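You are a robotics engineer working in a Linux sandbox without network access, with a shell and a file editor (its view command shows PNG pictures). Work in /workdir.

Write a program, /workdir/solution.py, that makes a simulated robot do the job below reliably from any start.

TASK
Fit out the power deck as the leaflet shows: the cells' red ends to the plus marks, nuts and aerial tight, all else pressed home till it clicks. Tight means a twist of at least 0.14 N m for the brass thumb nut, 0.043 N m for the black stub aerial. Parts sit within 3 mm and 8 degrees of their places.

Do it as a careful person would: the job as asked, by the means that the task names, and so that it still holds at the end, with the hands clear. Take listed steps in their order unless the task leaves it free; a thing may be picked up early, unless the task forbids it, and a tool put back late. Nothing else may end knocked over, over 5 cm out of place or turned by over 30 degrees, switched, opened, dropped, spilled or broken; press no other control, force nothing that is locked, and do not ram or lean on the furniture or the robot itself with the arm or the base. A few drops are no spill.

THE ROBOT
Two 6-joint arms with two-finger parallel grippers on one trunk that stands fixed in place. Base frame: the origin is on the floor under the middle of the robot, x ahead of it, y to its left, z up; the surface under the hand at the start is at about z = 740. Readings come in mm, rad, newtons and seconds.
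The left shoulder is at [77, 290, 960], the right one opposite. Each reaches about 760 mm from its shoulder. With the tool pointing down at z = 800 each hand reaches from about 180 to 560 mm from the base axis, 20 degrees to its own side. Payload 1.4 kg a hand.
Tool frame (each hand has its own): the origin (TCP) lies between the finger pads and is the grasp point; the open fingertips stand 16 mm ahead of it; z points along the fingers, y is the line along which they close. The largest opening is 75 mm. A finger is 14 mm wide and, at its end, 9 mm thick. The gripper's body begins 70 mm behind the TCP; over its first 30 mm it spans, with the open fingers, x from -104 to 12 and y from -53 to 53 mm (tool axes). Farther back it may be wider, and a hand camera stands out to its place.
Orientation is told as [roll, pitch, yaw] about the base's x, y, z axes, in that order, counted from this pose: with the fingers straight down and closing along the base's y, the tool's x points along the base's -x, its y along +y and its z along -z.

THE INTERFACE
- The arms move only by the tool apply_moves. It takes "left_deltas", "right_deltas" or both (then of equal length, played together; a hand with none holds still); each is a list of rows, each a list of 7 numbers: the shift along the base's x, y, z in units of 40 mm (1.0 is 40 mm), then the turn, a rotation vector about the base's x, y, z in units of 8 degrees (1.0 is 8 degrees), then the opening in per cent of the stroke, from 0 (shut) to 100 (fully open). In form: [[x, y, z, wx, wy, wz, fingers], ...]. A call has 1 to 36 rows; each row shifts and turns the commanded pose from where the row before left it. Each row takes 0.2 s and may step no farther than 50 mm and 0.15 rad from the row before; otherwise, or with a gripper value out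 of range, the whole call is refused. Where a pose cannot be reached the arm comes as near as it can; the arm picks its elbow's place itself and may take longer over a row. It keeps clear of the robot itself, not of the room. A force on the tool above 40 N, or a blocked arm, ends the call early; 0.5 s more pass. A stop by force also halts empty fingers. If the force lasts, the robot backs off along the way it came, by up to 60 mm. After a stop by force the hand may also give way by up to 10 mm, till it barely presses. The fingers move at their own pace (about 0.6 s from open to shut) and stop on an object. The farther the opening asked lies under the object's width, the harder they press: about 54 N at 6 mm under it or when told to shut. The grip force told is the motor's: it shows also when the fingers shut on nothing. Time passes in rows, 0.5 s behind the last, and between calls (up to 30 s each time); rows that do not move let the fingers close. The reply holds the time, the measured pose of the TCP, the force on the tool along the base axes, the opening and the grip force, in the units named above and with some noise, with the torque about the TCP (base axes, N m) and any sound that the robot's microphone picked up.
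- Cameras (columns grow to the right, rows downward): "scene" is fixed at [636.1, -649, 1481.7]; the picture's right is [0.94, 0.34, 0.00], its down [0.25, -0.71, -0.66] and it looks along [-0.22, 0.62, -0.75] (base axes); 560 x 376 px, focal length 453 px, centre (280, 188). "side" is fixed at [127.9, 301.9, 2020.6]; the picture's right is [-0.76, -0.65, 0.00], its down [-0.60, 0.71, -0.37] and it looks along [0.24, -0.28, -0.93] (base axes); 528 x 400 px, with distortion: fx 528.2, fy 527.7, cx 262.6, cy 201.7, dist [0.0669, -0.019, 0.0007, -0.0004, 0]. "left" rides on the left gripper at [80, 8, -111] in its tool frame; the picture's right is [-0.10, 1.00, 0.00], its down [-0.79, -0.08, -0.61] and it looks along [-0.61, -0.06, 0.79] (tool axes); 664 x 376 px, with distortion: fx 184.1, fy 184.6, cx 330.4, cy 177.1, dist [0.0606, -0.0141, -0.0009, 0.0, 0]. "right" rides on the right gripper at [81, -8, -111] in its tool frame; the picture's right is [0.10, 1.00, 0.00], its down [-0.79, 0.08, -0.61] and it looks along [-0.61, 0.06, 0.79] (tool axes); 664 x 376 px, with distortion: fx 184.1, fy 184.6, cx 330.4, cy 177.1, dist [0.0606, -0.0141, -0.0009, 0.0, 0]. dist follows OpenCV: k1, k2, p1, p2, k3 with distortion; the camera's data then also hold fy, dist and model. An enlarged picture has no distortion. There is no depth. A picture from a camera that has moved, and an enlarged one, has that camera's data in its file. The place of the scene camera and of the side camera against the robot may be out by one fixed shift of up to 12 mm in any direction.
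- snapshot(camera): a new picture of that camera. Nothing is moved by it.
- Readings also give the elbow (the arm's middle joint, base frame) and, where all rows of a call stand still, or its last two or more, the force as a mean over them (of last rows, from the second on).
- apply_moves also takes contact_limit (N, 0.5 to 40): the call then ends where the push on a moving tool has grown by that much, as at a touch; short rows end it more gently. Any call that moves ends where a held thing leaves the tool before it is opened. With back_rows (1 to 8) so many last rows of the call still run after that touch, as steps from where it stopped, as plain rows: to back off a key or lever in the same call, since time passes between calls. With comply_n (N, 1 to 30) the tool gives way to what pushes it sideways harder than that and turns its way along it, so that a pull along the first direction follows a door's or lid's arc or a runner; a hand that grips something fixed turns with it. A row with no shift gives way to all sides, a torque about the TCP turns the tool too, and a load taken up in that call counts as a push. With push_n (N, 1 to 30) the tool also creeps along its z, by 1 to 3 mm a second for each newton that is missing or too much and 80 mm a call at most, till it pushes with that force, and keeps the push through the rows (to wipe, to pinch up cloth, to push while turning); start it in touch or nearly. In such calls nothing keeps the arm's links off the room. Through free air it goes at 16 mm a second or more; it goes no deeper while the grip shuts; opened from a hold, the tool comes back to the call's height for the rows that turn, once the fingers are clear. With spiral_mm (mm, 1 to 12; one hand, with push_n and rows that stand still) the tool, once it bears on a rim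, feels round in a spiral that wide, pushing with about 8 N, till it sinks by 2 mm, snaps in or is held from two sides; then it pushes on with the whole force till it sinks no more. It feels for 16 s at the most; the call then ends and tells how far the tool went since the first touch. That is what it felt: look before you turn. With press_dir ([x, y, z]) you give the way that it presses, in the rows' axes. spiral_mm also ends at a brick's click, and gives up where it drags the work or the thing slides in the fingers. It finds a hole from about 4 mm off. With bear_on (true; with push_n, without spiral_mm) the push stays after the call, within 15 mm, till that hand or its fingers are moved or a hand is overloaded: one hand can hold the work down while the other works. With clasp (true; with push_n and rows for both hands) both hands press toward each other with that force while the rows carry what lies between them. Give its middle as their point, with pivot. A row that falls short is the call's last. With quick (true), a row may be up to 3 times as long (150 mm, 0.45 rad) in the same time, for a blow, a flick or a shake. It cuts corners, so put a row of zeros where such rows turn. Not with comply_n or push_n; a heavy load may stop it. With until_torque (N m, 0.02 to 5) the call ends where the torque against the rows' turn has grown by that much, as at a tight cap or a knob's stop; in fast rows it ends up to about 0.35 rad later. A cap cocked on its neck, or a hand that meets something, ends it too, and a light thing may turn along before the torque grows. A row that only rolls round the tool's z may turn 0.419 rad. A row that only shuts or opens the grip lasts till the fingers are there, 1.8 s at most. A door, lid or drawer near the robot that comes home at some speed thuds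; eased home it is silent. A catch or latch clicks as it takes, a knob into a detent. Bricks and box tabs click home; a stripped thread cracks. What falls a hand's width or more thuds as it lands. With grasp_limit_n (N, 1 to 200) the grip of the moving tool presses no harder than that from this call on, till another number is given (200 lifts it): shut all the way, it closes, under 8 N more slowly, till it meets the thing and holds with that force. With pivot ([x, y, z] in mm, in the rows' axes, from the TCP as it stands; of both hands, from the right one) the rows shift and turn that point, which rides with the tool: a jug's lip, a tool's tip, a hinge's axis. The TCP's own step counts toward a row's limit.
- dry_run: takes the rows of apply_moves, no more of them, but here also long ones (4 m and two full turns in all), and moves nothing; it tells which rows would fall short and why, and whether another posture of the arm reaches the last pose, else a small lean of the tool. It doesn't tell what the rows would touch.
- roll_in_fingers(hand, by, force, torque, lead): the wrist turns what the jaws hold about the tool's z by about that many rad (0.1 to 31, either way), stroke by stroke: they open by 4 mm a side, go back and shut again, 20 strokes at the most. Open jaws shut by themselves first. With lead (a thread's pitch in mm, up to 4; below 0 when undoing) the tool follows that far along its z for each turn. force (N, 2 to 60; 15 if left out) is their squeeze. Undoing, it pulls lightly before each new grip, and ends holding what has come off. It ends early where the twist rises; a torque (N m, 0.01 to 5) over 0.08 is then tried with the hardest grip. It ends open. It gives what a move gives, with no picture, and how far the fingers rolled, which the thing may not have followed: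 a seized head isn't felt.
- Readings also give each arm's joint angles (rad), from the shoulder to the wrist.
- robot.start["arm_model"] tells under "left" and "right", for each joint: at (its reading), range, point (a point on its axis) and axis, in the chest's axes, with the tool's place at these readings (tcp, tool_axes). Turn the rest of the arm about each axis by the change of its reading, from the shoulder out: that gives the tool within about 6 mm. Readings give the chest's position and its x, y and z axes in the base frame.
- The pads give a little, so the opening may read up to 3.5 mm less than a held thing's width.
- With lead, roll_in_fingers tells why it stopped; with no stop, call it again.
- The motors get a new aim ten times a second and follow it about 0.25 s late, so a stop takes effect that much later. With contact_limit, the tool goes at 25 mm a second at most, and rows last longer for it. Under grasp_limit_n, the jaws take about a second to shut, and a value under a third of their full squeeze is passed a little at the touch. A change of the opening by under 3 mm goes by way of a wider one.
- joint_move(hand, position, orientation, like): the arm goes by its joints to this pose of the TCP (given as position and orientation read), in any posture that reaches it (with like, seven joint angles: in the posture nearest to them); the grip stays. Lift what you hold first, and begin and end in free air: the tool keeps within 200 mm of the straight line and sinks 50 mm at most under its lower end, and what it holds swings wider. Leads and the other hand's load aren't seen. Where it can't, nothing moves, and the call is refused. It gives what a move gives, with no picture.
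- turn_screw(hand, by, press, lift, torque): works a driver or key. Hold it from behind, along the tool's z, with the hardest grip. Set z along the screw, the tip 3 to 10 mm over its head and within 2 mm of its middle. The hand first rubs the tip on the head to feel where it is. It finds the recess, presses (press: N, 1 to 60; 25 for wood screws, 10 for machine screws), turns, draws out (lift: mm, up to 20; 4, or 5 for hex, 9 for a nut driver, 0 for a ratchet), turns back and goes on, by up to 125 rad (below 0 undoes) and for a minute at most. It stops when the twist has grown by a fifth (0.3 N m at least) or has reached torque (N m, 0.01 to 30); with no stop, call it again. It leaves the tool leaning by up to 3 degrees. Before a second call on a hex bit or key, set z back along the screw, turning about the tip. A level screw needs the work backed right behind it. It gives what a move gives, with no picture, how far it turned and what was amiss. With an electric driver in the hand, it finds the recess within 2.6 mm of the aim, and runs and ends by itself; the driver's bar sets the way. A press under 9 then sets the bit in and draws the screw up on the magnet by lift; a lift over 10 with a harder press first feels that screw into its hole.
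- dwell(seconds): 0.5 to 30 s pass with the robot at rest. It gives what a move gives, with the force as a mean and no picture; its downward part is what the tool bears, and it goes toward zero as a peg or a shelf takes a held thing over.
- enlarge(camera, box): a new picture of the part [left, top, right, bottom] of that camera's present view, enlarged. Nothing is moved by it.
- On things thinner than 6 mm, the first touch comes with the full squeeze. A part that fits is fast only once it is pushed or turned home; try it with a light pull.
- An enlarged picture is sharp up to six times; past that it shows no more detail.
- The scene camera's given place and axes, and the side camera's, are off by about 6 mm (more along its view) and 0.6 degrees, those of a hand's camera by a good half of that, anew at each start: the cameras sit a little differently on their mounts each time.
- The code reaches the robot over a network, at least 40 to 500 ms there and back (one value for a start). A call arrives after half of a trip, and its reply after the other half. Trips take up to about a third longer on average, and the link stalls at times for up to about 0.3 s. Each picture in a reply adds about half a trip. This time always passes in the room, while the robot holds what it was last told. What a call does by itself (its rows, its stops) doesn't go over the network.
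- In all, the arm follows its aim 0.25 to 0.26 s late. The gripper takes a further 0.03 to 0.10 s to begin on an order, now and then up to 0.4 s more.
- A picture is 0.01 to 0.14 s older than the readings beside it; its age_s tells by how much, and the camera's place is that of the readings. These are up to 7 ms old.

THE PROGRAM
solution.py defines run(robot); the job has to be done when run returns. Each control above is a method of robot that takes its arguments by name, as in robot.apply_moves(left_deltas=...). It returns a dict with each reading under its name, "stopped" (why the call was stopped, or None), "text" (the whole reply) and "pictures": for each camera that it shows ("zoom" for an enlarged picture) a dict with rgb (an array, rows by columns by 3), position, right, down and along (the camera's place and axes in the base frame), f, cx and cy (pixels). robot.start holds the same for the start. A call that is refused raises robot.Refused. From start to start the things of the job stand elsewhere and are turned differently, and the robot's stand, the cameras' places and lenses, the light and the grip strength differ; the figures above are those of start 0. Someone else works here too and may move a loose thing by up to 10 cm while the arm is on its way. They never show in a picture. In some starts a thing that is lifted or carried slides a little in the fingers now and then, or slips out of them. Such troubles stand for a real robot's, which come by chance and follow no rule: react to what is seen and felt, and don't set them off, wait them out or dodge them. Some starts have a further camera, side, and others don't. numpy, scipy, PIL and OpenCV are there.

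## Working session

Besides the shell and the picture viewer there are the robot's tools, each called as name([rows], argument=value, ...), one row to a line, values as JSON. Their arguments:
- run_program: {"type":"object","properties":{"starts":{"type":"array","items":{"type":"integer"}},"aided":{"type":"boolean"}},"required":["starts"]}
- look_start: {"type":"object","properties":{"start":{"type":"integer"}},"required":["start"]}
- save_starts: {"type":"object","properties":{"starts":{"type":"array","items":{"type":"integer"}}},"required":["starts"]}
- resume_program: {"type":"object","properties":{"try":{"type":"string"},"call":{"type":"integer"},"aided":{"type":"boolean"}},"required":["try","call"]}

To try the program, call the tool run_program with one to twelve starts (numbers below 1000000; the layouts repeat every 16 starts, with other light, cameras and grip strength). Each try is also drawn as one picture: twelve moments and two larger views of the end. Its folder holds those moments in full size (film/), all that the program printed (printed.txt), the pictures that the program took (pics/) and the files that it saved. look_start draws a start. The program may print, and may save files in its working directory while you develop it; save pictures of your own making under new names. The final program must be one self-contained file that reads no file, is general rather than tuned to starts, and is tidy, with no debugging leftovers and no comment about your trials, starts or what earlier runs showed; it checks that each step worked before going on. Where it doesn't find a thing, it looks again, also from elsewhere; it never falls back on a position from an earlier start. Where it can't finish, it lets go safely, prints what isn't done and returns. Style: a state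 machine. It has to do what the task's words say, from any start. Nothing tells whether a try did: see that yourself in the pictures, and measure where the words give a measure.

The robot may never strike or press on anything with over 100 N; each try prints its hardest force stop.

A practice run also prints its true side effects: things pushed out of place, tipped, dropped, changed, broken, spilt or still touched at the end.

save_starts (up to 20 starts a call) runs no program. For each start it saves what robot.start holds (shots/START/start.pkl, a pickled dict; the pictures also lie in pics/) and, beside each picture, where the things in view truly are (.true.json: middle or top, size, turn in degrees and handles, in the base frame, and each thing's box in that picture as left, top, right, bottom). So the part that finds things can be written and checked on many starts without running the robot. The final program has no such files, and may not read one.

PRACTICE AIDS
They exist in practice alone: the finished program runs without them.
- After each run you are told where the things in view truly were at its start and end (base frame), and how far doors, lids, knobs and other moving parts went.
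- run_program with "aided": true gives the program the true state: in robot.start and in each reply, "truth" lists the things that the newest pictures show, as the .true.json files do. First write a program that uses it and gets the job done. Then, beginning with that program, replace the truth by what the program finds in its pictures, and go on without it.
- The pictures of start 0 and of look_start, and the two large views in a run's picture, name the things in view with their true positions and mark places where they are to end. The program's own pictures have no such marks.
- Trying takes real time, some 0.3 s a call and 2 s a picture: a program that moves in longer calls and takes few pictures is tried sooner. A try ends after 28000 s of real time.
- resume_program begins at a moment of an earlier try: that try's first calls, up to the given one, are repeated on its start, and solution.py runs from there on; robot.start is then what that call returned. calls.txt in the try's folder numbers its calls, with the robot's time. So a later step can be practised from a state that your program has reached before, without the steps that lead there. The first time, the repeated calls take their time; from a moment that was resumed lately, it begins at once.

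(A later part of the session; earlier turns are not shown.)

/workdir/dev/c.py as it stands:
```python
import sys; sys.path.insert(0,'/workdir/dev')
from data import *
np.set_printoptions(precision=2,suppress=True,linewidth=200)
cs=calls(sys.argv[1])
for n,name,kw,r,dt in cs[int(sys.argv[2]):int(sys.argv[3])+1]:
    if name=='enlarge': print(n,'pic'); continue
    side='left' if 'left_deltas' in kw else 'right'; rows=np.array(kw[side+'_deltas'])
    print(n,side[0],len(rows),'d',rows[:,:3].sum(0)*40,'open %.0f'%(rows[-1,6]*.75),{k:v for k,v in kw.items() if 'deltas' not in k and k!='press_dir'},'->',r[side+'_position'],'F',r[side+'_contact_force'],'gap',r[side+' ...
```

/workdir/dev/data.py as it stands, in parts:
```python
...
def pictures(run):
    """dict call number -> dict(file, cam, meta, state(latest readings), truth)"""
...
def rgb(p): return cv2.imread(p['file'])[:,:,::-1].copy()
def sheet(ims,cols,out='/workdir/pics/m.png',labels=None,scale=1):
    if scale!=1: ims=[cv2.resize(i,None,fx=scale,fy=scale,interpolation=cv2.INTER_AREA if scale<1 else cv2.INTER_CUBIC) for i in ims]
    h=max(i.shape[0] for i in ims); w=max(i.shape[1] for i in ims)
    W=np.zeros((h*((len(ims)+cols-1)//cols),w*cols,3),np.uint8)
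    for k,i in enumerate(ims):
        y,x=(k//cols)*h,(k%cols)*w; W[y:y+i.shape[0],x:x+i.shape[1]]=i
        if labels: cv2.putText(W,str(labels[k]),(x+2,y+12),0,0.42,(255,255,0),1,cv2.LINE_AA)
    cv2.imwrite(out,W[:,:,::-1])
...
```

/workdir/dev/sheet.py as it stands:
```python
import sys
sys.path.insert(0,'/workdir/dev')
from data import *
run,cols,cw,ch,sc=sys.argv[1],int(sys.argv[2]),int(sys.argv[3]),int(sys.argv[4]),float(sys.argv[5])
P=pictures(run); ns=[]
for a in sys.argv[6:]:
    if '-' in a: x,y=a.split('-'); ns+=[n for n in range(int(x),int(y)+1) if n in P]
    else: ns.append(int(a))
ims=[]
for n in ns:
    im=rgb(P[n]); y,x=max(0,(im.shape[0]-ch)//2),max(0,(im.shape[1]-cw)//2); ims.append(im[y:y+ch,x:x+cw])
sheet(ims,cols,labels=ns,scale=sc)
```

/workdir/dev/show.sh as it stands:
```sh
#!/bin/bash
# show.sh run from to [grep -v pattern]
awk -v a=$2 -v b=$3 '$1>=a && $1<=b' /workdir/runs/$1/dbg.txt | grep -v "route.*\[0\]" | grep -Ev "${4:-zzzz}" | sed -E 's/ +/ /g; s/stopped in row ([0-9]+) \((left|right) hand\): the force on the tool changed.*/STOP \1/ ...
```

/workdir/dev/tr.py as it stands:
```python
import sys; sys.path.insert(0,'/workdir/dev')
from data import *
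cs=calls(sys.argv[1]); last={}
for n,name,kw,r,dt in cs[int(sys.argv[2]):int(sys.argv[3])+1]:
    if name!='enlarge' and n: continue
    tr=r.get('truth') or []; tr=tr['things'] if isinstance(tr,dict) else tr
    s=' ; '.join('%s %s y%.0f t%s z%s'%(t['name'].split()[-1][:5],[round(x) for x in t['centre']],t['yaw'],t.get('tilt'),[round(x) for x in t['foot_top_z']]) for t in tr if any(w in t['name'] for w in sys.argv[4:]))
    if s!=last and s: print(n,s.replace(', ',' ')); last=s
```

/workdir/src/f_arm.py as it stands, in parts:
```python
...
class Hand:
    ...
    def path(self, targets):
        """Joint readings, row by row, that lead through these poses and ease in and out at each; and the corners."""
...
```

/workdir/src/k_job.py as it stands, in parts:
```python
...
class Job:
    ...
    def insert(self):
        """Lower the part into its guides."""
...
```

```bash
cd /workdir; cat src/d_vision.py
```

```text
# ---------------------------------------------------------------------------
# Vision: fitting shapes to the edges in a picture
# ---------------------------------------------------------------------------

class Picture:
    """An undistorted picture and its pinhole camera."""

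    def __init__(self, data, balance=1.0):
        self.rgb = np.ascontiguousarray(data['rgb'] * balance, np.float32)
        self.f, self.centre = float(data['f']), np.array([data['cx'], data['cy']], float) - 0.5
        axes = Rotation.from_matrix(np.array([data['right'], data['down'], data['along']]).T).as_matrix()
        self.told = pose(data['position'], axes)
        self.size = np.array(self.rgb.shape[1::-1])
        self.soft = cv2.GaussianBlur(self.rgb, (0, 0), 0.7)

    def pixels(self, points):
        """Where points given in the camera's frame show."""
        return points[..., :2] / np.maximum(points[..., 2:], 1.0) * self.f + self.centre

    def rays(self, pixels):
        pixels = np.asarray(pixels, float)
        return np.concatenate([(pixels - self.centre) / self.f, np.ones(pixels.shape[:-1] + (1,))], -1)

    def contains(self, pixels, border=0):
        return ((pixels >= border) & (pixels <= self.size - 1 - border)).all(-1)

    def painted(self, things):
        """The colour of what these (shape, pose, margin) show at each pixel, or -1; higher solids hide lower ones."""
        colours = np.full(self.size[::-1], -1, np.int8)
        for shape, where, margin in things:
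            for solid in sorted(shape.solids, key=lambda solid: solid.rings[..., 2].max()):
                seen = apply(where, solid.rings.reshape(-1, 3))
                if seen[:, 2].max() > 20:
                    hull = cv2.convexHull(np.clip(np.round(self.pixels(seen)), -2e4, 2e4).astype(np.int32))
                    rim = max(1, round(2 * (margin + solid.rounding) * self.f / seen[:, 2].max()))
                    cv2.fillConvexPoly(colours, hull, solid.colour)
                    cv2.polylines(colours, [hull], True, solid.colour, rim)
        return colours

    def covered(self, things):
        return self.painted(things) >= 0

    def sample(self, pixels):
        grid = np.ascontiguousarray(pixels, np.float32)
        return cv2.remap(self.soft, grid, None, cv2.INTER_LINEAR, borderMode=cv2.BORDER_REPLICATE)


class Outline:
    """The edge points of a shape that show in a picture; `blockers` are (shape, pose, margin) in the camera's frame."""

    def __init__(self, picture, shape, where, blockers=(), most=900, border=3):
        eye = inv(where)[:3, 3]
        points, outward, weight, is_outline = shape.edges_from(eye)
        seen = apply(where, points)
        end_on = np.abs((shape.tangents * (points - eye)).sum(1)) > 0.97 * np.linalg.norm(points - eye, axis=1)
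        index = np.flatnonzero((weight > 0) & ~end_on & (seen[:, 2] > 20) & picture.contains(picture.pixels(seen), border))
        if len(index) > 2 * most:
            index = index[np.linspace(0, len(index) - 1, 2 * most).astype(int)]
        index = index[~shape.hides(points[index], eye)]
        for other, place, margin in blockers:
            into = inv(place)
            index = index[~other.hides(apply(into, seen[index]), into[:3, 3], margin)]
        self.picture, self.index = picture, index
        self.points, self.outward, self.tangents = points[index], outward[index], shape.tangents[index]
        self.weight, self.is_outline = weight[index], is_outline[index]

    def __len__(self):
        return len(self.index)

    def project(self, where):
        """The points in the camera's frame, their pixels and the edges' outward normals in the picture."""
        seen = apply(where, self.points)
        pixels = self.picture.pixels(seen)
        along = self.picture.pixels(seen + 0.1 * self.tangents @ where[:3, :3].T) - pixels
        normals = np.c_[along[:, 1], -along[:, 0]] / np.linalg.norm(along, axis=1, keepdims=True)
        across = self.picture.pixels(seen + 0.1 * self.outward @ where[:3, :3].T) - pixels
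        return seen, pixels, normals * np.where((normals * across).sum(1) < 0, -1, 1)[:, None]


def edge_candidates(picture, pixels, normals, reach, keep=3):
    """The strongest colour steps across each edge point: their offsets in pixels and their strengths."""
    steps = np.arange(-reach - 2, reach + 3)
    line = pixels[:, None] + steps[:, None] * normals[:, None]
    along = np.c_[-normals[:, 1], normals[:, 0]][:, None]
    profile = sum(picture.sample(line + k * along) for k in (-2, 0, 2)) / 3
    slope = np.linalg.norm(profile[:, 2:] - profile[:, :-2], axis=2) / 2
    before, here, after = slope[:, :-2], slope[:, 1:-1], slope[:, 2:]
    peaks = np.where((here >= before) & (here > after), here, 0)
    best = np.argsort(-peaks, axis=1)[:, :keep]
    before, here, after, strength = (np.take_along_axis(a, best, 1) for a in (before, here, after, peaks))
    return best - reach + np.clip((after - before) / np.maximum(2 * (2 * here - before - after), 1e-6), -0.5, 0.5), strength


def edge_jacobian(picture, seen, normals, pivot):
    """How the edge points move along their normals as the shape shifts and turns about `pivot`."""
    depth = seen[:, 2:]
    shift = picture.f / depth * np.c_[normals, -(normals * seen[:, :2]).sum(1, keepdims=True) / depth]
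    return np.c_[shift, np.cross(seen - pivot, shift)]


def spread(axes, shift, turn):
    """Information matrix of a pose known to within `shift` mm and `turn` degrees along the given axes."""
    both = np.kron(np.eye(2), axes[:3, :3])
    return both @ np.diag(1 / np.r_[np.ones(3) * shift, np.ones(3) * turn * DEG] ** 2) @ both.T


class Fit:
    """A shape's pose in the camera's frame, drawn from `guess` to the picture's edges and held by a prior."""

    def __init__(self, picture, shape, guess, prior, information, blockers=(), reaches=(8, 4, 3), most=900):
        self.pose, self.score, self.support, self.count, self.evidence = guess, 0.0, 0.0, 0, np.zeros((6, 6))
        for reach in reaches:
            self.outline = outline = Outline(picture, shape, self.pose, blockers, most)
            if len(outline) < 12:
                return
            _, pixels, normals = outline.project(self.pose)
            offsets, strength = edge_candidates(picture, pixels, normals, reach)
            targets = (pixels * normals).sum(1, keepdims=True) + offsets
            sure = strength ** 2 / (strength ** 2 + 5.0 ** 2)
            sure *= np.sqrt(strength / np.maximum(strength.max(1, keepdims=True), 1e-6))
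            for width in np.geomspace(reach * 0.6, max(0.9, reach * 0.2), 5):
                seen = apply(self.pose, outline.points)
                errors = targets - (picture.pixels(seen) * normals).sum(1, keepdims=True)
                belief = sure / (1 + (errors / width) ** 2) ** 2
                pick = belief.argmax(1)[:, None]
                error, belief = np.take_along_axis(errors, pick, 1)[:, 0], np.take_along_axis(belief, pick, 1)[:, 0]
                jacobian = edge_jacobian(picture, seen, normals, self.pose[:3, 3])
                noise = 0.6 ** 2 + (0.22 * picture.f / seen[:, 2]) ** 2
                weights = belief * outline.weight / noise
                # Glare and blur make a whole outline swell or shrink, which must not be taken for nearness.
                swell = weights * outline.is_outline
                weighted = jacobian.T * weights - np.outer(swell @ jacobian, swell) / (swell.sum() + 5 / noise.mean())
                self.evidence = weighted @ jacobian
                pull = weighted @ error + information @ difference(self.pose, prior)
                self.pose = moved(self.pose, np.linalg.solve(self.evidence + information, pull))
        self.error, self.belief, self.count = error, belief, len(outline)
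        matched = (np.abs(errors) < 1.5) & (strength > 3.0)
        self.score = float(np.average(matched.any(1), weights=outline.weight))
        self.support = outline.weight.sum() * (self.score - 0.4)

    def doubt(self, shift, turn):
        """The covariance of what the picture alone says, with so much added for errors common to all its edges."""
        lever = motion_at(-self.pose[:3, :3] @ self.outline.points.mean(0))
        common = lever @ np.linalg.inv(spread(np.eye(4), shift, turn)) @ lever.T
        return np.linalg.inv(self.evidence + spread(np.eye(4), 100, 60)) + common


def colour_bins(rgb):
    return np.clip(rgb, 0, 255).astype(int) // 8 @ [1024, 32, 1]


def colour_density(rgb, blur):
    counts = np.bincount(colour_bins(rgb).ravel(), minlength=32 ** 3).reshape(32, 32, 32)
    return ndimage.gaussian_filter(counts / counts.sum(), blur).ravel().astype(np.float32)


def appearances(colour, metal, glare=0.2, glare_level=50):
    """How likely a surface is to show in each colour, given shade, a share of glare and the camera's cast."""
    chance, n = np.random.default_rng(0), 40000
    shade = np.exp(chance.normal(-0.2, 0.65, (n, 1)) if metal else chance.normal(0, 0.42, (n, 1)))
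    sheen = chance.exponential(np.where(chance.random((n, 1)) < (0.5 if metal else glare), glare_level, 4))
    return colour_density((np.array(colour) * shade + sheen) * chance.normal(1, 0.07, (n, 3)), 0.8)


APPEARANCES = np.array([appearances(colour, k in (BRASS, STEEL)) for k, colour in enumerate(PALETTE)])
POSSIBLE = (APPEARANCES > 2e-5) | (np.array([appearances(colour, False, 1.0, 90) for colour in PALETTE]) > 1e-5)


def disc(radius):
    return cv2.getStructuringElement(cv2.MORPH_ELLIPSE, (2 * round(radius) + 1,) * 2)


def grown(mask, radius):
    return cv2.dilate(mask.astype(np.uint8), disc(radius)) > 0


def strange(picture, shape, where):
    """A mask of the patches where a shape should show, but something of another colour does."""
    painted, scale = picture.painted([(shape, where, 0)]), picture.f / norm(where[:3, 3])
    odd, bins = painted >= 0, colour_bins(picture.soft)
    for colour in np.unique(painted[odd]):
        odd &= ~(grown(painted == colour, 1.5 * scale) & POSSIBLE[colour][bins])
    return grown(cv2.erode(odd.astype(np.uint8), disc(2 * scale)), 6 * scale)


class Cues:
    """Maps of a shrunken picture: where it shows an edge of each direction, and each colour of the kit."""

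    DIRECTIONS = 12

    def __init__(self, picture, shrink, reach, hidden=False):
        self.picture, self.shrink, self.reach = picture, shrink, reach
        small = cv2.resize(picture.rgb, None, fx=1 / shrink, fy=1 / shrink, interpolation=cv2.INTER_AREA)
        free = cv2.resize(np.zeros(picture.size[::-1], np.uint8) | hidden, small.shape[1::-1]) == 0
        self.common = colour_density(small[free], 1.0) * 0.5 + 1e-5
        colours = self.likeness(np.arange(len(PALETTE))[:, None, None], small)
        small = cv2.GaussianBlur(small, (0, 0), 0.7)
        gx, gy = (cv2.Sobel(small, cv2.CV_32F, *order, scale=1 / 8) for order in ((1, 0), (0, 1)))
        xx, xy, yy = (gx * gx).sum(2), (gx * gy).sum(2), (gy * gy).sum(2)
        edges = []
        for angle in np.arange(self.DIRECTIONS) * math.pi / self.DIRECTIONS:
            c, s = math.cos(angle), math.sin(angle)
            across = np.maximum(c * c * xx + 2 * c * s * xy + s * s * yy, 0)
            edges.append((across / (xx + yy + 1e-3)) ** 4 * np.sqrt(across / (across + 12.0 ** 2)))
        maps = np.where(free, np.concatenate([edges, colours]), np.float32(0.12))
        maps = np.pad(maps, [(0, 0), *[(2 * reach + 1,) * 2] * 2], constant_values=0.12)
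        self.windows = np.lib.stride_tricks.sliding_window_view(maps, (2 * reach + 1,) * 2, axis=(1, 2))

    def likeness(self, colours, rgb):
        """How much more these pixels look like the given colours of the kit than like the picture at large."""
        likely = APPEARANCES[colours, colour_bins(rgb)]
        return likely / (likely + self.common[colour_bins(rgb)])

    def gather(self, pixels, channels):
        spots = np.round((pixels + 0.5) / self.shrink - 0.5).astype(int) + self.reach + 1
        spots = np.clip(spots, 0, np.array(self.windows.shape[2:0:-1]) - 1)
        return self.windows[channels, spots[..., 1], spots[..., 0]]

    def edge_match(self, pixels, normals):
        """For each shift within reach, the mean response at these edge points."""
        ways = np.round(np.arctan2(normals[..., 1], normals[..., 0]) / math.pi * self.DIRECTIONS).astype(int)
        return self.gather(pixels, ways % self.DIRECTIONS).mean(-3)

    def colour_match(self, pixels, colours):
        return self.gather(pixels, self.DIRECTIONS + colours).mean(-3)


def by_weight(weights, count):
    """Indices spread evenly over the weights."""
    return np.searchsorted(np.cumsum(weights), (np.arange(count) + 0.5) / count * weights.sum())


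def swung(picture, where, shift):
    """The pose turned about the camera so that the picture's middle shifts by so many pixels."""
    a, b = unit(picture.rays(picture.size / 2)), unit(picture.rays(picture.size / 2 + shift))
    return pose(turn=rot(np.cross(a, b))) @ where


def search(picture, shape, guesses, radius, blockers=(), keep=3, shrink=2):
    """The best matches of a shape's edges within `radius` pixels of the guessed poses, best first."""
    cues, found = Cues(picture, shrink, int(radius / shrink)), []
    for guess in guesses:
        outline = Outline(picture, shape, guess, blockers, most=200)
        if len(outline) < 12:
            continue
        _, pixels, normals = outline.project(guess)
        chosen = by_weight(outline.weight, 150)
        scores = cues.edge_match(pixels[chosen], normals[chosen])
        for _ in range(2):
            _, score, _, at = cv2.minMaxLoc(scores)
            found.append((score, swung(picture, guess, (np.array(at) - cues.reach) * shrink)))
            cv2.circle(scores, at, 4, 0, -1)
    found.sort(key=lambda item: -item[0])
    return [where for _, where in found[:keep]]


def locate(picture, shape, guess, covariance, blockers=(), good=0.75):
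    """Fit a shape whose pose in the camera's frame is known to within a covariance, searching till the fit is good."""
    outline, information = Outline(picture, shape, guess, blockers, most=200), np.linalg.inv(covariance)
    doubt, chance, fits = 0.0, np.random.default_rng(0), []
    if len(outline) >= 12:
        seen, _, normals = outline.project(guess)
        jacobian = edge_jacobian(picture, seen, normals, guess[:3, 3])
        doubt = math.sqrt(np.percentile((jacobian @ covariance * jacobian).sum(1), 80))
    if doubt <= 3:
        return Fit(picture, shape, guess, guess, information, blockers, (8, 5, 3))
    best, middle = None, outline.points.mean(0)
    for scale in (1.3, 0.7, 2.0, 0.7):
        about = best.pose if scale < 1 else guess
        starts = [about]
        for change in chance.multivariate_normal(np.zeros(6), scale ** 2 * covariance, 40 if doubt > 9 else 12):
            other = moved(about, change)
            starts.append(swung(picture, other, picture.pixels(apply(about, middle)) - picture.pixels(apply(other, middle))))
        starts = search(picture, shape, starts, min(2.7 * scale * doubt, 150), blockers, keep=4, shrink=3 if doubt > 9 else 2)
        fits += [Fit(picture, shape, start, guess, information, blockers, (14, 9, 6, 4, 3)) for start in starts or [guess]]
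        best = max(fits, key=lambda fit: fit.support)
        if best.score > good:
            break
    return best


def white_balance(picture, shape, where):
    """Gains that take the camera's colour cast off the cream parts of a shape."""
    surface, solids = shape.surface_from(inv(where)[:3, 3], 400)
    pixels = picture.pixels(apply(where, surface))
    rgb = picture.sample(pixels[None])[0][picture.contains(pixels) & (shape.colours[solids] == CREAM)]
    rgb = rgb[(rgb.max(1) < 245) & (rgb.min(1) > 110)]
    if len(rgb) < 15:
        return np.ones(3)
    gains = np.median(PALETTE[CREAM] / rgb * rgb.mean(1, keepdims=True), axis=0)
    return gains / gains.mean()


class Posture:
    """One way in which a shape can rest on the table, with templates to find it by."""

    def __init__(self, shape, rest, turns):
        self.shape, self.rest, self.turns, self.templates = shape, rest, np.asarray(turns), {}
        self.height = apply(rest, shape.corners)[:, 2].max()

    def seen_from(self, elevation):
        """Edge points, their tangents, surface points and their colours at each turn, for an eye toward +x."""
        if elevation not in self.templates:
            shape, rows, views = self.shape, [], {}
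            for turn in self.turns:
                near = round(turn / 0.26)
                if near not in views:
                    eye = apply(inv(self.rest) @ pose(turn=rot_z(-0.26 * near) @ rot_y(-elevation)), [350, 0, 0])
                    points, _, weight, _ = shape.edges_from(eye)
                    edge = by_weight(weight, 250)
                    edge = edge[~shape.hides(points[edge], eye)]
                    edge = edge[by_weight(np.ones(len(edge)), 56)]
                    surface, solids = shape.surface_from(eye, 40)
                    views[near] = points[edge], points[edge] + 0.1 * shape.tangents[edge], surface, shape.colours[solids]
                where = pose(turn=rot_z(turn)) @ self.rest
                rows.append([*(apply(where, points) for points in views[near][:3]), views[near][3]])
            self.templates[elevation] = [np.array(column) for column in zip(*rows)]
        return self.templates[elevation]

    def match(self, cues, camera, pixel):
        """The best score and pose of this posture round a pixel."""
        picture = cues.picture
        place = ground(picture, camera, pixel, TABLE_Z + self.height / 2) - [0, 0, self.height / 2]
        eye = unit(camera[:3, 3] - place)
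        facing = rot_z(math.atan2(eye[1], eye[0]))
        *points, colours = self.seen_from(round(math.asin(eye[2]) / 0.17) * 0.17)
        edge, ahead, surface = (picture.pixels(apply(inv(camera) @ pose(place, facing), p)) for p in points)
        scores = cues.colour_match(surface, colours)
        if scores.max() < 0.3:
            return 0.0, None
        scores *= cues.edge_match(edge, (ahead - edge)[..., ::-1] * [1, -1])
        turn, row, column = np.unravel_index(scores.argmax(), scores.shape)
        pixel = pixel + (np.array([column, row]) - cues.reach) * cues.shrink
        place = ground(picture, camera, pixel, TABLE_Z + self.height / 2) - [0, 0, self.height / 2]
        return float(scores.max()), pose(place, facing @ rot_z(self.turns[turn])) @ self.rest


def ground(picture, camera, pixels, z=TABLE_Z):
    """Where the rays through pixels come down to a height."""
    rays = picture.rays(pixels) @ camera[:3, :3].T
    return camera[:3, 3] + rays * (z - camera[2, 3]) / np.minimum(rays[..., 2:], -1e-3)
```

```bash
cd /workdir; export OPENBLAS_NUM_THREADS=1; python3 dev/sheet.py 021_start112 2 664 376 0.9 511 521 525 535; cat dev/ob.py dev/x_run.py
```

```text
# detection check on saved survey pictures: python3 dev/ob.py part nparts
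exec(open('/workdir/dev/st.py').read()); VERBOSE=False; cv2.setNumThreads(1)
NAMES={'green main board':BOARD,'brass thumb nut':NUT,'teal round cell':CELL,'orange cell clamp':CLAMP,'finned motor driver':DRIVER,'green charger module':CHARGER,'red fuse':RED_FUSE,'blue fuse':BLUE_FUSE,'black relay':RELAY,'grey radio receiver':RECEIVER,'black stub aerial':AERIAL,'yellow arming link':LINK}
OBS=pickle.load(open('/workdir/dev/obs018.pkl','rb'))
DK={n:(380,40,-90) for n in range(16)}; DK.update({0:(380,-60,-90),6:(330,-110,-90),9:(380,-110,-90),12:(346,262,-45),**{k:(330,-10,-90) for k in (3,4,10,11,15)}})
class R: pass
def setup(o):
    r=R(); r.start=pickle.load(open(f"/workdir/shots/{o['start']}/start.pkl",'rb')); h=Hand(r,o['side'],Ear())
    h.model.errors,h.model.covariance,h.model.sightings,h.model.told_mount=o['errors'].copy(),o['cov'],[],o['told']; h.q,h.sense,h.gap,h.balance=o['q'],o['sense'],o['gap'],o['balance']
    h.model.learn=lambda *a:None
    m=dict(o['meta']); m['rgb']=cv2.imread(o['pic'])[:,:,::-1].copy(); p=Picture(m,h.balance); h.look=lambda *a:p
    b=Bench(o['deck'])
    for name,where in o['fitted']:
        s=min((s for s in SEATS if s.kind.name==name),key=lambda s:norm((inv(b.deck)@b.goal(s)-where)[:3,3])); b.set_fitted(s,b.deck@where)
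    return b,h
if __name__=='__main__':
  part,n=map(int,sys.argv[1:3]); res=[]
  for i,o in list(enumerate(OBS))[part::n]:
    b,h=setup(o); t0=_time.time(); view=b.view(h,None,0); free0=~view.picture.covered(h.blockers()+[(b.assembly,inv(h.camera)@b.deck,1.0)])
    found=view.find([(k,k.usual) for k in (*KINDS,STAND) if b.loose_count(k)]); dt=_time.time()-t0
    x,y,a=DK[o['start']]; T=b.deck@inv(pose([x,y,749],rot_z(a*DEG))); tr=[(NAMES[t['name']],apply(T,t['centre']),t) for t in o['truth'] if t['name'] in NAMES]
    near=lambda f,K,c: f.kind is K and norm((f.middle-c)[:2])<16+.03*norm(c-b.deck[:3,3])
    miss=[(K.name,round(max([f.quality for f in found if near(f,K,c)],default=0),2),t.get('tilt')) for K,c,t in tr if view.at(free0,c+np.array([[0,0,0],[20,0,0],[-20,0,0],[0,20,0],[0,-20,0]]),25).all() and b.loose_count(K)]
    false=[(f.kind.name,round(float(f.quality),2),apply(inv(b.deck),f.middle)[:2].astype(int).tolist()) for f in found if f.kind is not STAND and f.quality>.5 and not any(near(f,K,c) for K,c,t in tr)]
    res.append((i,o['run'],o['k'],miss,false,int((view.free&~free0).sum()),dt))
  pickle.dump(res,open(f'/tmp/ob{part}.pkl','wb'))
# dev driver: logs states, keeps a pickled job for resume_program
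import io as _io, os as _os, zlib as _zlib, base64 as _b64
_SEATS = list(SEATS)
class _P(_pickle.Pickler):
    def persistent_id(s, o):
        if isinstance(o, Logged): return ('robot',)
        if isinstance(o, Kind): return ('kind', o.name)
        if isinstance(o, Shape): return ('shape',)
        if isinstance(o, Seat): return ('seat', _SEATS.index(o))
        if isinstance(o, Posture): return ('none',)
        if isinstance(o, type) and o.__module__ == __name__: return ('class', o.__name__)
        if isinstance(o, np.ndarray) and o.dtype == np.uint8 and o.ndim == 3: return ('zeros', o.shape)
    def reducer_override(s, o):
        return NotImplemented
def _dump(job, state):
    b = _io.BytesIO(); places = job.bench.places; job.bench.places = None
    _P(b).dump((job, state.__name__)); job.bench.places = places
    with open('states.pkl', 'ab') as f: _pickle.dump((_R[0].n - 1, state.__name__, job.part and job.part.kind.name, _zlib.compress(b.getvalue())), f)
def _load(robot, blob):
    kinds = {k.name: k for k in globals().values() if isinstance(k, Kind)}
    class U(_pickle.Unpickler):
        def persistent_load(s, p):
            return robot if p[0] == 'robot' else _SEATS[p[1]] if p[0] == 'seat' else kinds[p[1]] if p[0] == 'kind' else globals()[p[1]] if p[0] == 'class' else np.zeros(p[1], np.uint8) if p[0] == 'zeros' else None
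    job, name = U(_io.BytesIO(_zlib.decompress(blob))).load()
    job.bench.places = Bench(job.bench.deck).places; job.bench.set_fitted(None, None)
    fresh = Job.__new__(Job); fresh.__dict__.update(_fresh(robot, job)); fresh.__dict__.update({k: v for k, v in job.__dict__.items() if k != 'postures'})
    return fresh, name
def _fresh(robot, job):
    global Hand
    H = Hand; Hand = lambda *a: None
    try: return Job(robot).__dict__
    finally: Hand = H
RESUME = None
def _begin(robot):
    if RESUME is None:
        job = Job(robot); return job, job.find_deck
    job, name = _load(robot, _b64.b64decode(RESUME)); return job, getattr(job, name)
def BIAS(grasp): return 0.0
def run(robot):
    job, state = _begin(robot)
    if hasattr(job, 'setup'): job.setup(robot)
    while state:
        name = getattr(state, '__name__', 'recover')
        if job.bench and name not in ('survey', 'recover'): _dump(job, state)
        if name == 'choose': log('== choose  t', max(h.time for h in job.hands), 'cpu', round(_time.process_time()))
        try: state = state()
        except (Trouble, robot.Refused) as trouble: state = functools.partial(job.recover, trouble)
        except Exception as e:
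            import traceback; log(traceback.format_exc()); print('CRASH', repr(e)[:80]); job.troubles += 10; state = functools.partial(job.recover, e)
    log('END', job.failure, [s.kind.name for s in job.empty_seats], 'ear', job.ear.clicks, job.ear.pops); print('END', job.failure, len(job.empty_seats))
```

View /workdir/pics/m.png

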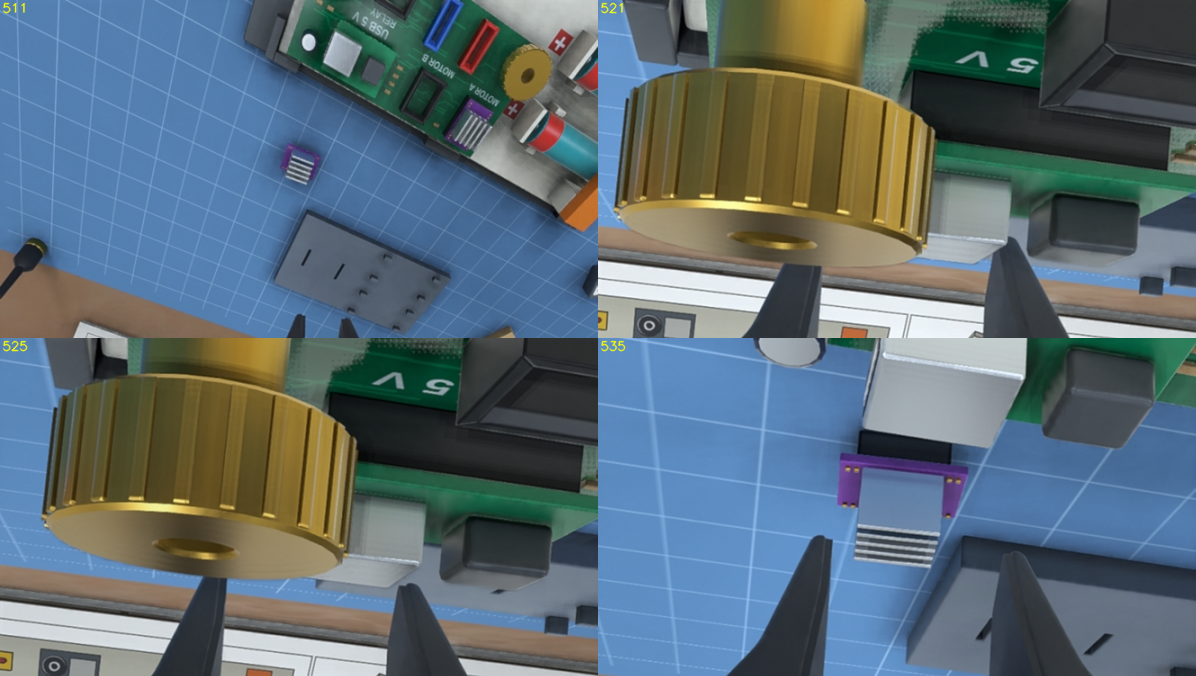

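```bash
cd /workdir; W=170 dev/show.sh 021_start116 335 400 'sight|route|push '; python3 dev/tr.py 021_start116 0 420 cell | cut -c1-200; python3 dev/c.py 021_start116 362 380
```

```text
336 at [ 0.16 -0.02 5.62] [-0.31 0.09 0.04] F [-0.8 -0.1 4.7] lag [-0.19 -0.03 -2.32]
341 said snap
341 pressed True -0.06 [-0.5 -1.2 9.8]
345 result cell 0.84 [-0.08 0.26 0.37] [-1.22 0.29 0.21] True
345 == choose t 838.2 cpu 171
347 observe left [ 12.33 232.57 0.85] [('cell', 0.8)]
347 plan cell left tilt 7.5 cost 2.49 seat [-66. 17. 4.3] width 18.0 [-1.17 1.24 22.84] 0.3
349 close 0.97 0.98 [ 2.29 -0.38 -3.87 0.59 0.28 3.78] lowest -0.21
350 said left hand out of reach, approached as far as the arm can 
350 TROUBLE Trouble('left hand out of reach, approached as far as the arm can')
351 == choose t 858.7 cpu 175
353 observe left [ 12.35 236.51 0.15] [('cell', 0.31)]
355 observe left [ 10. 235. -9.] [('cell', 0.69)]
355 == choose t 867.8 cpu 178
357 observe left [ 12.09 234.2 0.83] [('cell', 0.75)]
357 plan cell right tilt 48.75 cost 3.36 seat None width 18.0 [ 9.77 0. 18.43] 0.3
360 close 0.56 0.98 [-0.41 4.14 -6.05 -0.33 -1.04 4.83] lowest -1.93
366 pick miss [-0.76 0.12 0.18] touch False False gap 16.2 [-1.15 -0.5 0.78]
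369 held 0.42 0.95 [ 0.99 0.03 -2.26 -0.16 0.33 -0.12] 16.2 False
373 down -0.1
376 said thud
376 == choose t 910.5 cpu 186
380 observe left [-310.2 -15.04 -0.03] []
382 observe left [-310. -15. -9.] []
384 observe left [-235. -65. -9.] []
386 observe left [-160. -105. -9.] []
388 observe left [-295. 175. -9.] []
390 observe left [-90. 80. -9.] [('red fuse', 0.89), ('receiver', 0.46)]
392 observe left [-50. -10. -9.] [('red fuse', 0.9), ('receiver', 0.81)]
394 observe left [-430. -130. -9.] []
396 observe left [-465. 60. -9.] []
398 observe left [ -95. -135. -9.] []
400 observe left [-35. 255. -9.] []
0 cell [564 -22 749] y90 t0 z[740 758] ; cell [577 214 749] y121 t0 z[740 758] ; clamp [430 -310 745] y-82 t0 z[740 751]
45 cell [564 -22 749] y90 t0 z[740 758] ; cell [577 214 749] y121 t0 z[740 758] ; clamp [430 -310 745] y-82 t0 z[740 751] ; stand [490 -5 746] y-90 t0 z[740 753]
49 cell [564 -22 749] y90 t0 z[740 758] ; cell [577 214 749] y121 t0 z[740 758] ; clamp [430 -310 745] y-82 t0 z[740 751]
57 cell [564 -22 749] y90 t0 z[740 758] ; cell [577 214 749] y121 t0 z[740 758] ; clamp [430 -310 745] y-82 t0 z[740 751] ; stand [490 -5 746] y-90 t0 z[740 753]
59 cell [564 -22 749] y90 t0 z[740 758] ; cell [577 214 749] y121 t0 z[740 758] ; clamp [430 -310 745] y-82 t0 z[740 751]
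305 cell [564 -22 749] y90 t0 z[740 758] ; cell [329 198 763] y60 t0 z[754 771] ; clamp [430 -310 745] y-82 t0 z[740 751]
314 cell [564 -22 749] y90 t0 z[740 758] ; cell [329 198 749] y59 t0 z[740 758] ; clamp [430 -310 745] y-82 t0 z[740 751]
327 cell [564 -22 749] y90 t0 z[740 758] ; cell [314 56 796] y-90 t0 z[787 805] ; clamp [430 -310 745] y-82 t0 z[740 751]
329 cell [564 -22 749] y90 t0 z[740 758] ; cell [313 56 783] y-90 t1 z[774 792] ; clamp [430 -310 745] y-82 t0 z[740 751]
345 cell [564 -22 749] y90 t0 z[740 758] ; cell [313 56 763] y-90 t1 z[753 772] ; clamp [430 -310 745] y-82 t0 z[740 751]
347 cell [564 -22 749] y90 t0 z[740 758] ; cell [313 56 763] y-90 t1 z[753 772] ; clamp [430 -310 745] y-82 t0 z[740 751] ; stand [490 -5 746] y-90 t0 z[740 753]
369 cell [312 296 767] y60 t1 z[758 777] ; cell [313 56 763] y-90 t1 z[753 772] ; clamp [430 -310 745] y-82 t0 z[740 751]
380 cell [468 411 9] y110 t139 z[-3 21] ; cell [313 56 763] y-90 t1 z[753 772] ; clamp [430 -310 745] y-82 t0 z[740 751]
412 cell [468 411 9] y110 t139 z[-3 21] ; cell [313 56 763] y-90 t1 z[753 772] ; clamp [430 -310 745] y-82 t0 z[740 751] ; stand [490 -5 746] y-90 t0 z[740 753]
415 cell [468 411 9] y110 t139 z[-3 21] ; cell [313 56 763] y-90 t1 z[753 772] ; clamp [430 -310 745] y-82 t0 z[740 751]
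362 r 1 d [-0.17  2.89 -2.76] open 29 {} -> [564.8, -31.8, 761.7] F [-2.2, -0.3, 0.5] gap 29.3 0.0  
363 r 1 d [ 0.26  3.02 -2.62] open 29 {} -> [564.7, -28.8, 759.3] F [-4.9, -0.9, 0.0] gap 29.3 0.0  
364 r 1 d [ 0.31  2.97 -2.66] open 29 {} -> [565.2, -25.2, 757.2] F [3.2, 0.7, -0.7] gap 29.3 0.1  
365 r 1 d [ 0.09  2.16 -2.35] open 29 {} -> [565.3, -22.7, 754.9] F [-0.4, -0.9, 1.7] gap 29.3 0.1  
366 r 1 d [0. 0. 0.] open 0 {'grasp_limit_n': 200} -> [565.5, -22.9, 754.9] F [-0.1, -0.7, 1.0] gap 16.2 57.0  
367 r 3 d [ 0.11 -0.25 24.99] open 0 {} -> [564.8, -24.1, 775.7] F [0.4, -0.6, -0.8] gap 16.2 57.5  
368 r 28 d [-248.17  315.55    2.22] open 0 {} -> [316.2, 291.5, 779.8] F [-0.9, -2.9, 0.5] gap 16.2 57.1  
369 pic
370 r 2 d [  0.81   2.27 -13.45] open 0 {} -> [317.0, 294.0, 765.6] F [-0.2, -3.4, -0.4] gap 16.2 57.5  
371 r 1 d [ 0.    0.04 -3.03] open 0 {} -> [316.9, 294.3, 763.0] F [1.7, 2.1, -0.7] gap 16.2 56.9  
372 r 1 d [-0.04 -0.11 -3.02] open 0 {} -> [317.2, 294.3, 761.4] F [0.4, -0.7, 0.5] gap 16.2 56.8  
373 r 1 d [-0.03 -0.16 -3.01] open 0 {} -> [317.3, 295.6, 760.8] F [-0.5, -1.1, 2.3] gap 16.2 56.8  
374 r 1 d [-0.98  1.34  3.15] open 0 {} -> [316.8, 296.0, 761.3] F [-1.6, -4.7, 0.7] gap 16.2 56.7  
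375 r 1 d [0. 0. 0.] open 25 {'grasp_limit_n': 200} -> [316.8, 296.1, 761.5] F [-0.7, -0.5, 0.2] gap 25.4 0.0  
376 r 3 d [ 0.15 -0.26 18.79] open 25 {} -> [317.5, 295.9, 778.9] F [1.2, 2.5, -0.5] gap 25.4 0.0  thud
377 r 36 d [   5.84 -704.53  203.89] open 25 {} -> [323.9, -409.6, 983.4] F [0.9, 0.3, -1.1] gap 25.4 0.2  
378 r 11 d [-98.44 -20.9   18.26] open 25 {} -> [225.1, -430.3, 1001.5] F [0.4, -0.4, -0.5] gap 25.4 0.2  
379 l 10 d [ 122.31 -143.51  -94.45] open 12 {} -> [369.4, 291.1, 905.4] F [-1.5, -0.4, -0.6] gap 12.5 0.2  
380 pic
```

```bash
cd /workdir; export OPENBLAS_NUM_THREADS=1; python3 - <<'E'
import cv2,numpy as np,glob,sys
sys.path.insert(0,'dev')
from data import *
ims=[]
for r in ('021_start116','021_start118','021_start124'):
    for c in ('scene','side'):
        f=f'runs/{r}/pics/000_{c}.png'
        im=cv2.imread(f)
        if im is not None: ims.append(im[:,:,::-1])
P=pictures('021_start116'); ims.append(rgb(P[369])); 
sheet(ims,2,scale=1)
E
```

```text
(no output)
```

View /workdir/pics/m.png

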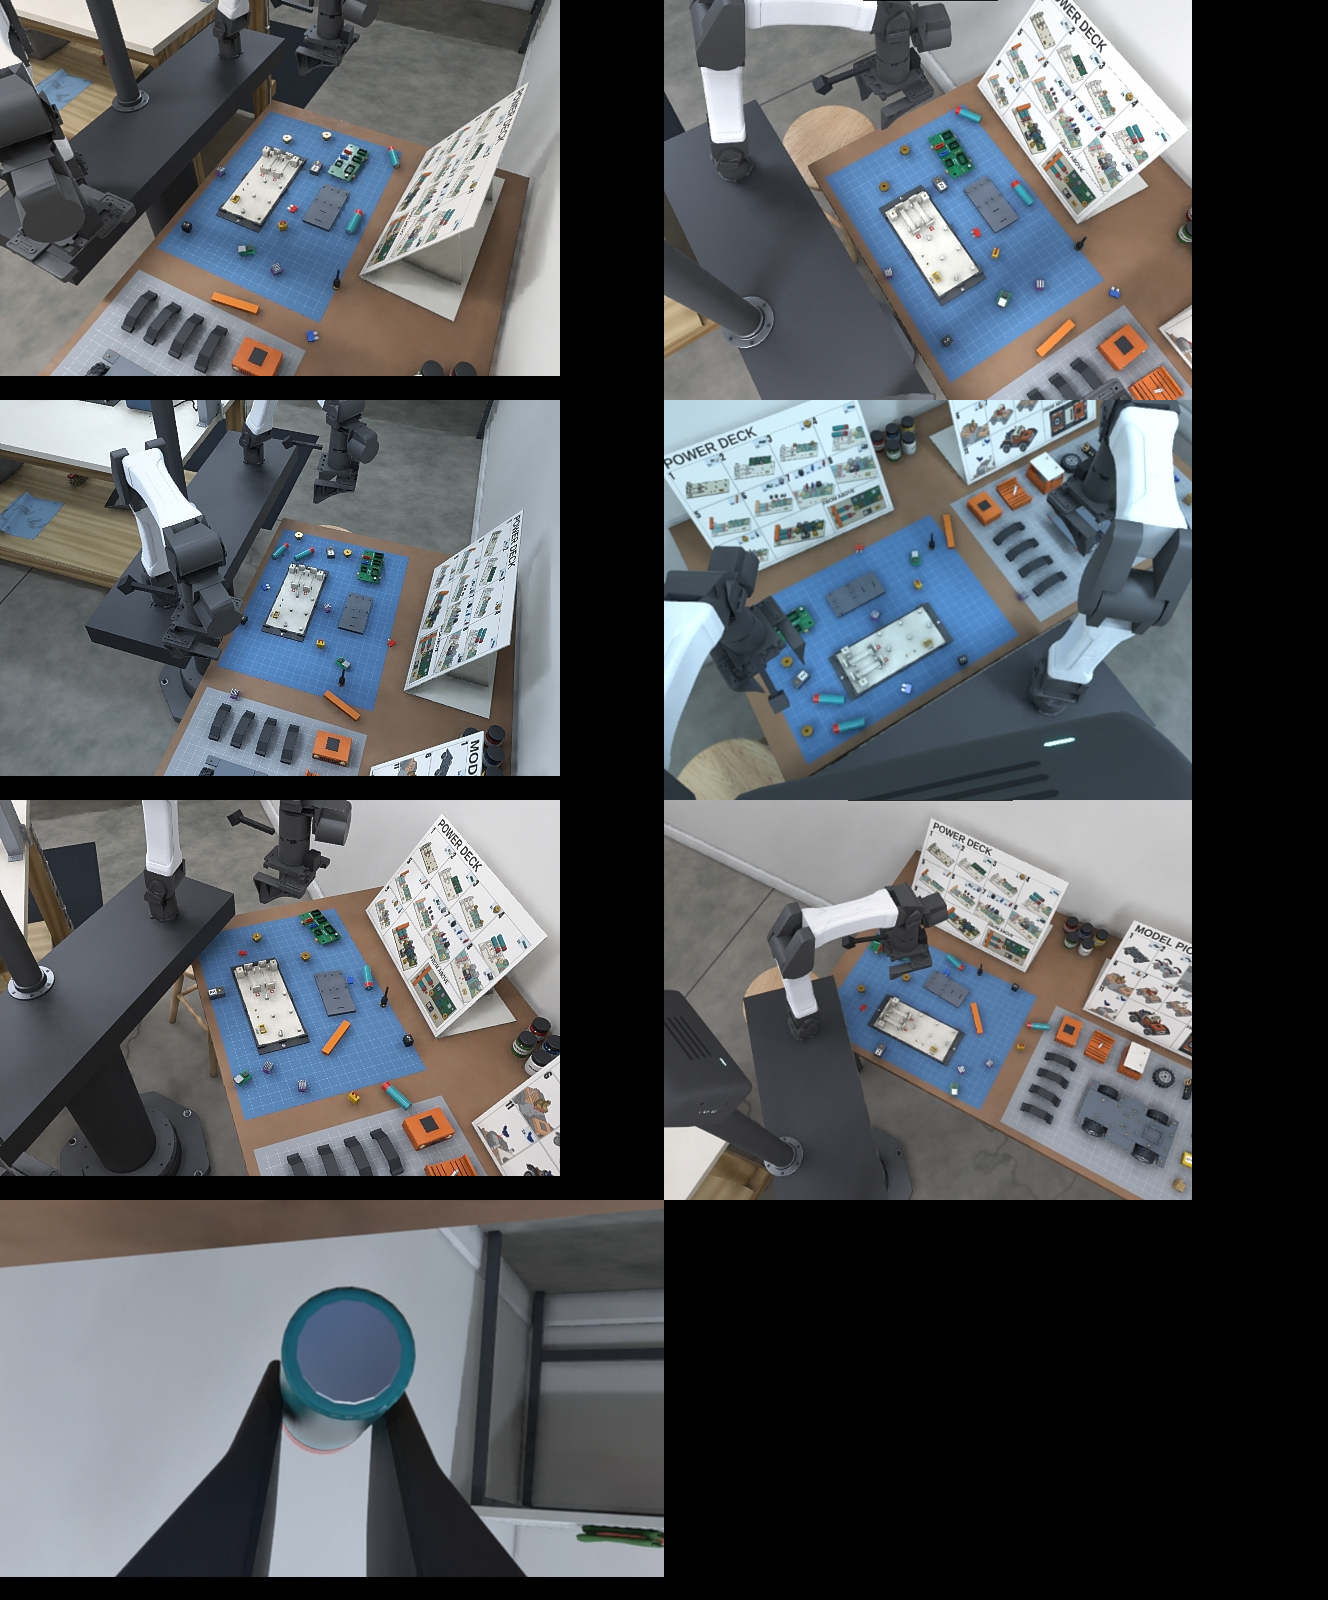

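```bash
cd /workdir; W=170 dev/show.sh 021_start118 470 775 'sight|route|push |   stroke|== choose|align|held| at |pressed' | cut -c1-150 | head -90; python3 dev/tr.py 021_start118 0 800 relay 'blue f' | cut -c1-200
```

```text
474 result driver 0.84 [ 0.17 -0.26 0.38] [-0.41 0.65 -0.13] True
476 observe right [-16.41 -92.8 -5.81] [('blue fuse', 1.0)]
476 plan blue fuse right tilt 105.0 cost 14.79 seat None width 18.9 [-14.73 -0. 11.95] -6
478 close 0.92 0.95 [-0.07 -0.52 -2.28 -1.87 2.31 -0.04] lowest -1.71
481 pick miss [ 0.47 -0.4 -13.74] touch True True gap 29.3 [1.7 1.4 1.8]
485 observe right [-16.13 -92.71 -7.92] [('blue fuse', 1.0)]
485 plan blue fuse right tilt 105.0 cost 16.32 seat None width 18.9 [-14.73 -0. 11.95] -6
487 close 0.97 0.98 [-0.25 -0.51 -1.61 -1.27 3.54 0.29] lowest -1.13
492 pick miss [ -0.53 -0.53 -13.12] touch True True gap 29.3 [ 1.2 -0.2 1.7]
496 observe right [-16.01 -92.85 -7.17] [('blue fuse', 1.0)]
496 plan blue fuse right tilt 105.0 cost 19.04 seat None width 18.9 [-14.73 -0. 11.95] -6
498 close 0.94 0.96 [-0.11 -0.06 -2.19 -1.93 2.14 -0.12] lowest -1.64
503 pick miss [ 0.62 -0.46 -14.61] touch True True gap 29.5 [-0.5 -0.2 0.5]
507 observe right [-16.51 -92.65 -7.82] [('blue fuse', 1.0)]
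507 plan blue fuse right tilt 105.0 cost 21.67 seat None width 18.9 [-14.73 -0. 11.95] -6
509 close 0.97 0.98 [-0.53 -0.35 -1.25 -1.67 3.38 0.35] lowest -0.66
514 pick miss [ 0.54 -0.32 -13.62] touch True True gap 29.2 [ 1.1 -0.1 -1. ]
518 observe right [-16.11 -92.93 -6.75] [('blue fuse', 1.0)]
518 plan blue fuse right tilt 105.0 cost 23.79 seat None width 18.9 [-14.73 -0. 11.95] -6
520 close 0.92 0.94 [-0.08 -0.43 -2.09 -2.1 2.57 0.04] lowest -1.53
525 pick miss [ -0.01 0.07 -14.19] touch True True gap 29.7 [-0.7 -0.4 0.2]
529 observe right [-16.06 -92.57 -7.72] [('blue fuse', 1.0)]
529 plan blue fuse right tilt 105.0 cost 25.76 seat None width 18.9 [-14.73 -0. 11.95] -1.5
531 close 0.94 0.96 [-0.28 -0.37 -1.37 -1.49 3.19 0.41] lowest -0.82
534 pick miss [ 0.05 -0.21 -13.38] touch True True gap 29.5 [-0.9 -1. -0.2]
538 observe right [-16.13 -92.66 -6.92] [('blue fuse', 1.0)]
538 plan blue fuse left tilt 142.5 cost 26.04 seat None width 18.9 [12.84 0. 5.13] -6
542 close 0.0 0.0 [ 0. -0. 0. 0. 0. 0.] lowest 0.12
544 observe left [-16.49 -92.55 -6.18] [('blue fuse', 0.48)]
546 observe left [-20. -70. -9.] [('blue fuse', 0.37)]
548 observe left [-15. -15. -9.] [('relay', 0.81), ('blue fuse', 0.53)]
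550 observe left [-16.78 -92.55 -5.56] [('blue fuse', 0.41)]
552 observe left [-20. -15. -9.] [('relay', 0.94), ('blue fuse', 0.51)]
554 observe left [-16.79 -92.6 -5.72] [('blue fuse', 0.48)]
556 observe left [-190. -95. -9.] [('receiver', 0.84)]
559 observe right [190. 25. -9.] [('arming link', 0.84)]
561 observe right [120. 195. -9.] [('aerial', 0.87), ('red fuse', 0.86)]
564 observe left [-210. 155. -9.] []
566 observe left [-345. -120. -9.] []
569 observe right [265. -65. -9.] []
572 observe left [-370. 65. -9.] []
575 observe right [115. -5. -9.] [('arming link', 0.85), ('blue fuse', 0.37)]
577 observe right [-16.69 -92.15 -5.46] [('blue fuse', 0.7)]
579 observe right [-16.57 -92.29 -6.15] [('blue fuse', 0.7)]
579 plan blue fuse left tilt 142.5 cost 27.68 seat None width 18.9 [12.84 0. 5.13] -6
583 close 0.0 0.0 [-0. 0. 0. -0. 0. -0.] lowest 0.18
585 observe left [-16.47 -92.45 -6.12] [('blue fuse', 0.32)]
587 observe left [-20. -70. -9.] []
589 observe left [-30. -75. -9.] [('blue fuse', 0.47), ('relay', 0.94)]
591 observe left [ -5. -10. -9.] [('arming link', 0.88)]
593 observe left [ -5. -15. -9.] [('arming link', 0.88)]
595 observe left [-210. -110. -9.] []
598 observe right [-25. 200. -9.] []
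600 observe right [ 65. 200. -9.] []
602 observe right [265. -20. -9.] []
605 observe left [-155. -135. -9.] []
607 observe left [-270. 70. -9.] []
610 observe right [130. 200. -9.] [('red fuse', 0.9)]
612 observe right [185. 200. -9.] [('red fuse', 0.9)]
614 observe right [325. -40. -9.] []
617 observe left [-235. 50. -9.] []
620 observe right [230. 205. -9.] []
622 observe right [365. -40. -9.] []
625 observe left [-395. -125. -9.] []
628 observe right [280. 210. -9.] []
630 observe right [385. -45. -9.] []
632 observe right [320. 210. -9.] [('aerial', 0.79)]
634 observe right [400. -50. -9.] []
637 observe left [-220. -150. -9.] []
639 observe left [-320. 265. -9.] []
642 observe right [340. 200. -9.] []
644 observe right [405. -55. -9.] []
647 observe left [-365. 205. -9.] []
649 observe left [-210. 40. -9.] []
651 observe left [-450. 25. -9.] []
654 observe right [370. 205. -9.] [('aerial', 0.9)]
657 observe left [-285. 260. -9.] []
659 observe left [-330. 215. -9.] []
661 observe left [-425. 10. -9.] []
664 observe right [460. 160. -9.] []
666 observe right [-16.53 -92.33 -5.68] [('blue fuse', 0.49)]
666 GIVE UP many tries
668 observe right [ 57.89 262. -6.05] [('red fuse', 0.85)]
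668 plan red fuse right tilt 112.5 cost 8.16 seat None width 18.9 [15.66 0. 10.26] 0.3
670 close 0.83 0.88 [ 0.03 0.93 -1.44 0.36 0.1 0.09] lowest -1.36
681 pick miss [-0.43 -0.65 0.83] touch True True gap 17.4 [1.28 0.19 0.49]
689 down 0.02
694 observe right [208.92 109.83 -6.22] [('red fuse', 0.97), ('arming link', 0.86), ('aerial', 0.63)]
694 plan red fuse right tilt 41.25 cost 3.86 seat [-26. -16. 1.7] width 18.9 [-4.53 -0. 26.3 ] 0.3
696 close 0.72 0.81 [-0.89 -0.66 -0.67 -0.43 1.44 0.65] lowest -0.75
0 fuse [237 -94 743] y-137 t90 z[740 746] ; relay [223 -228 752] y78 t0 z[740 765]
772 fuse [237 -94 743] y-137 t90 z[740 746] ; relay [94 -149 54] y164 t90 z[46 62]
```

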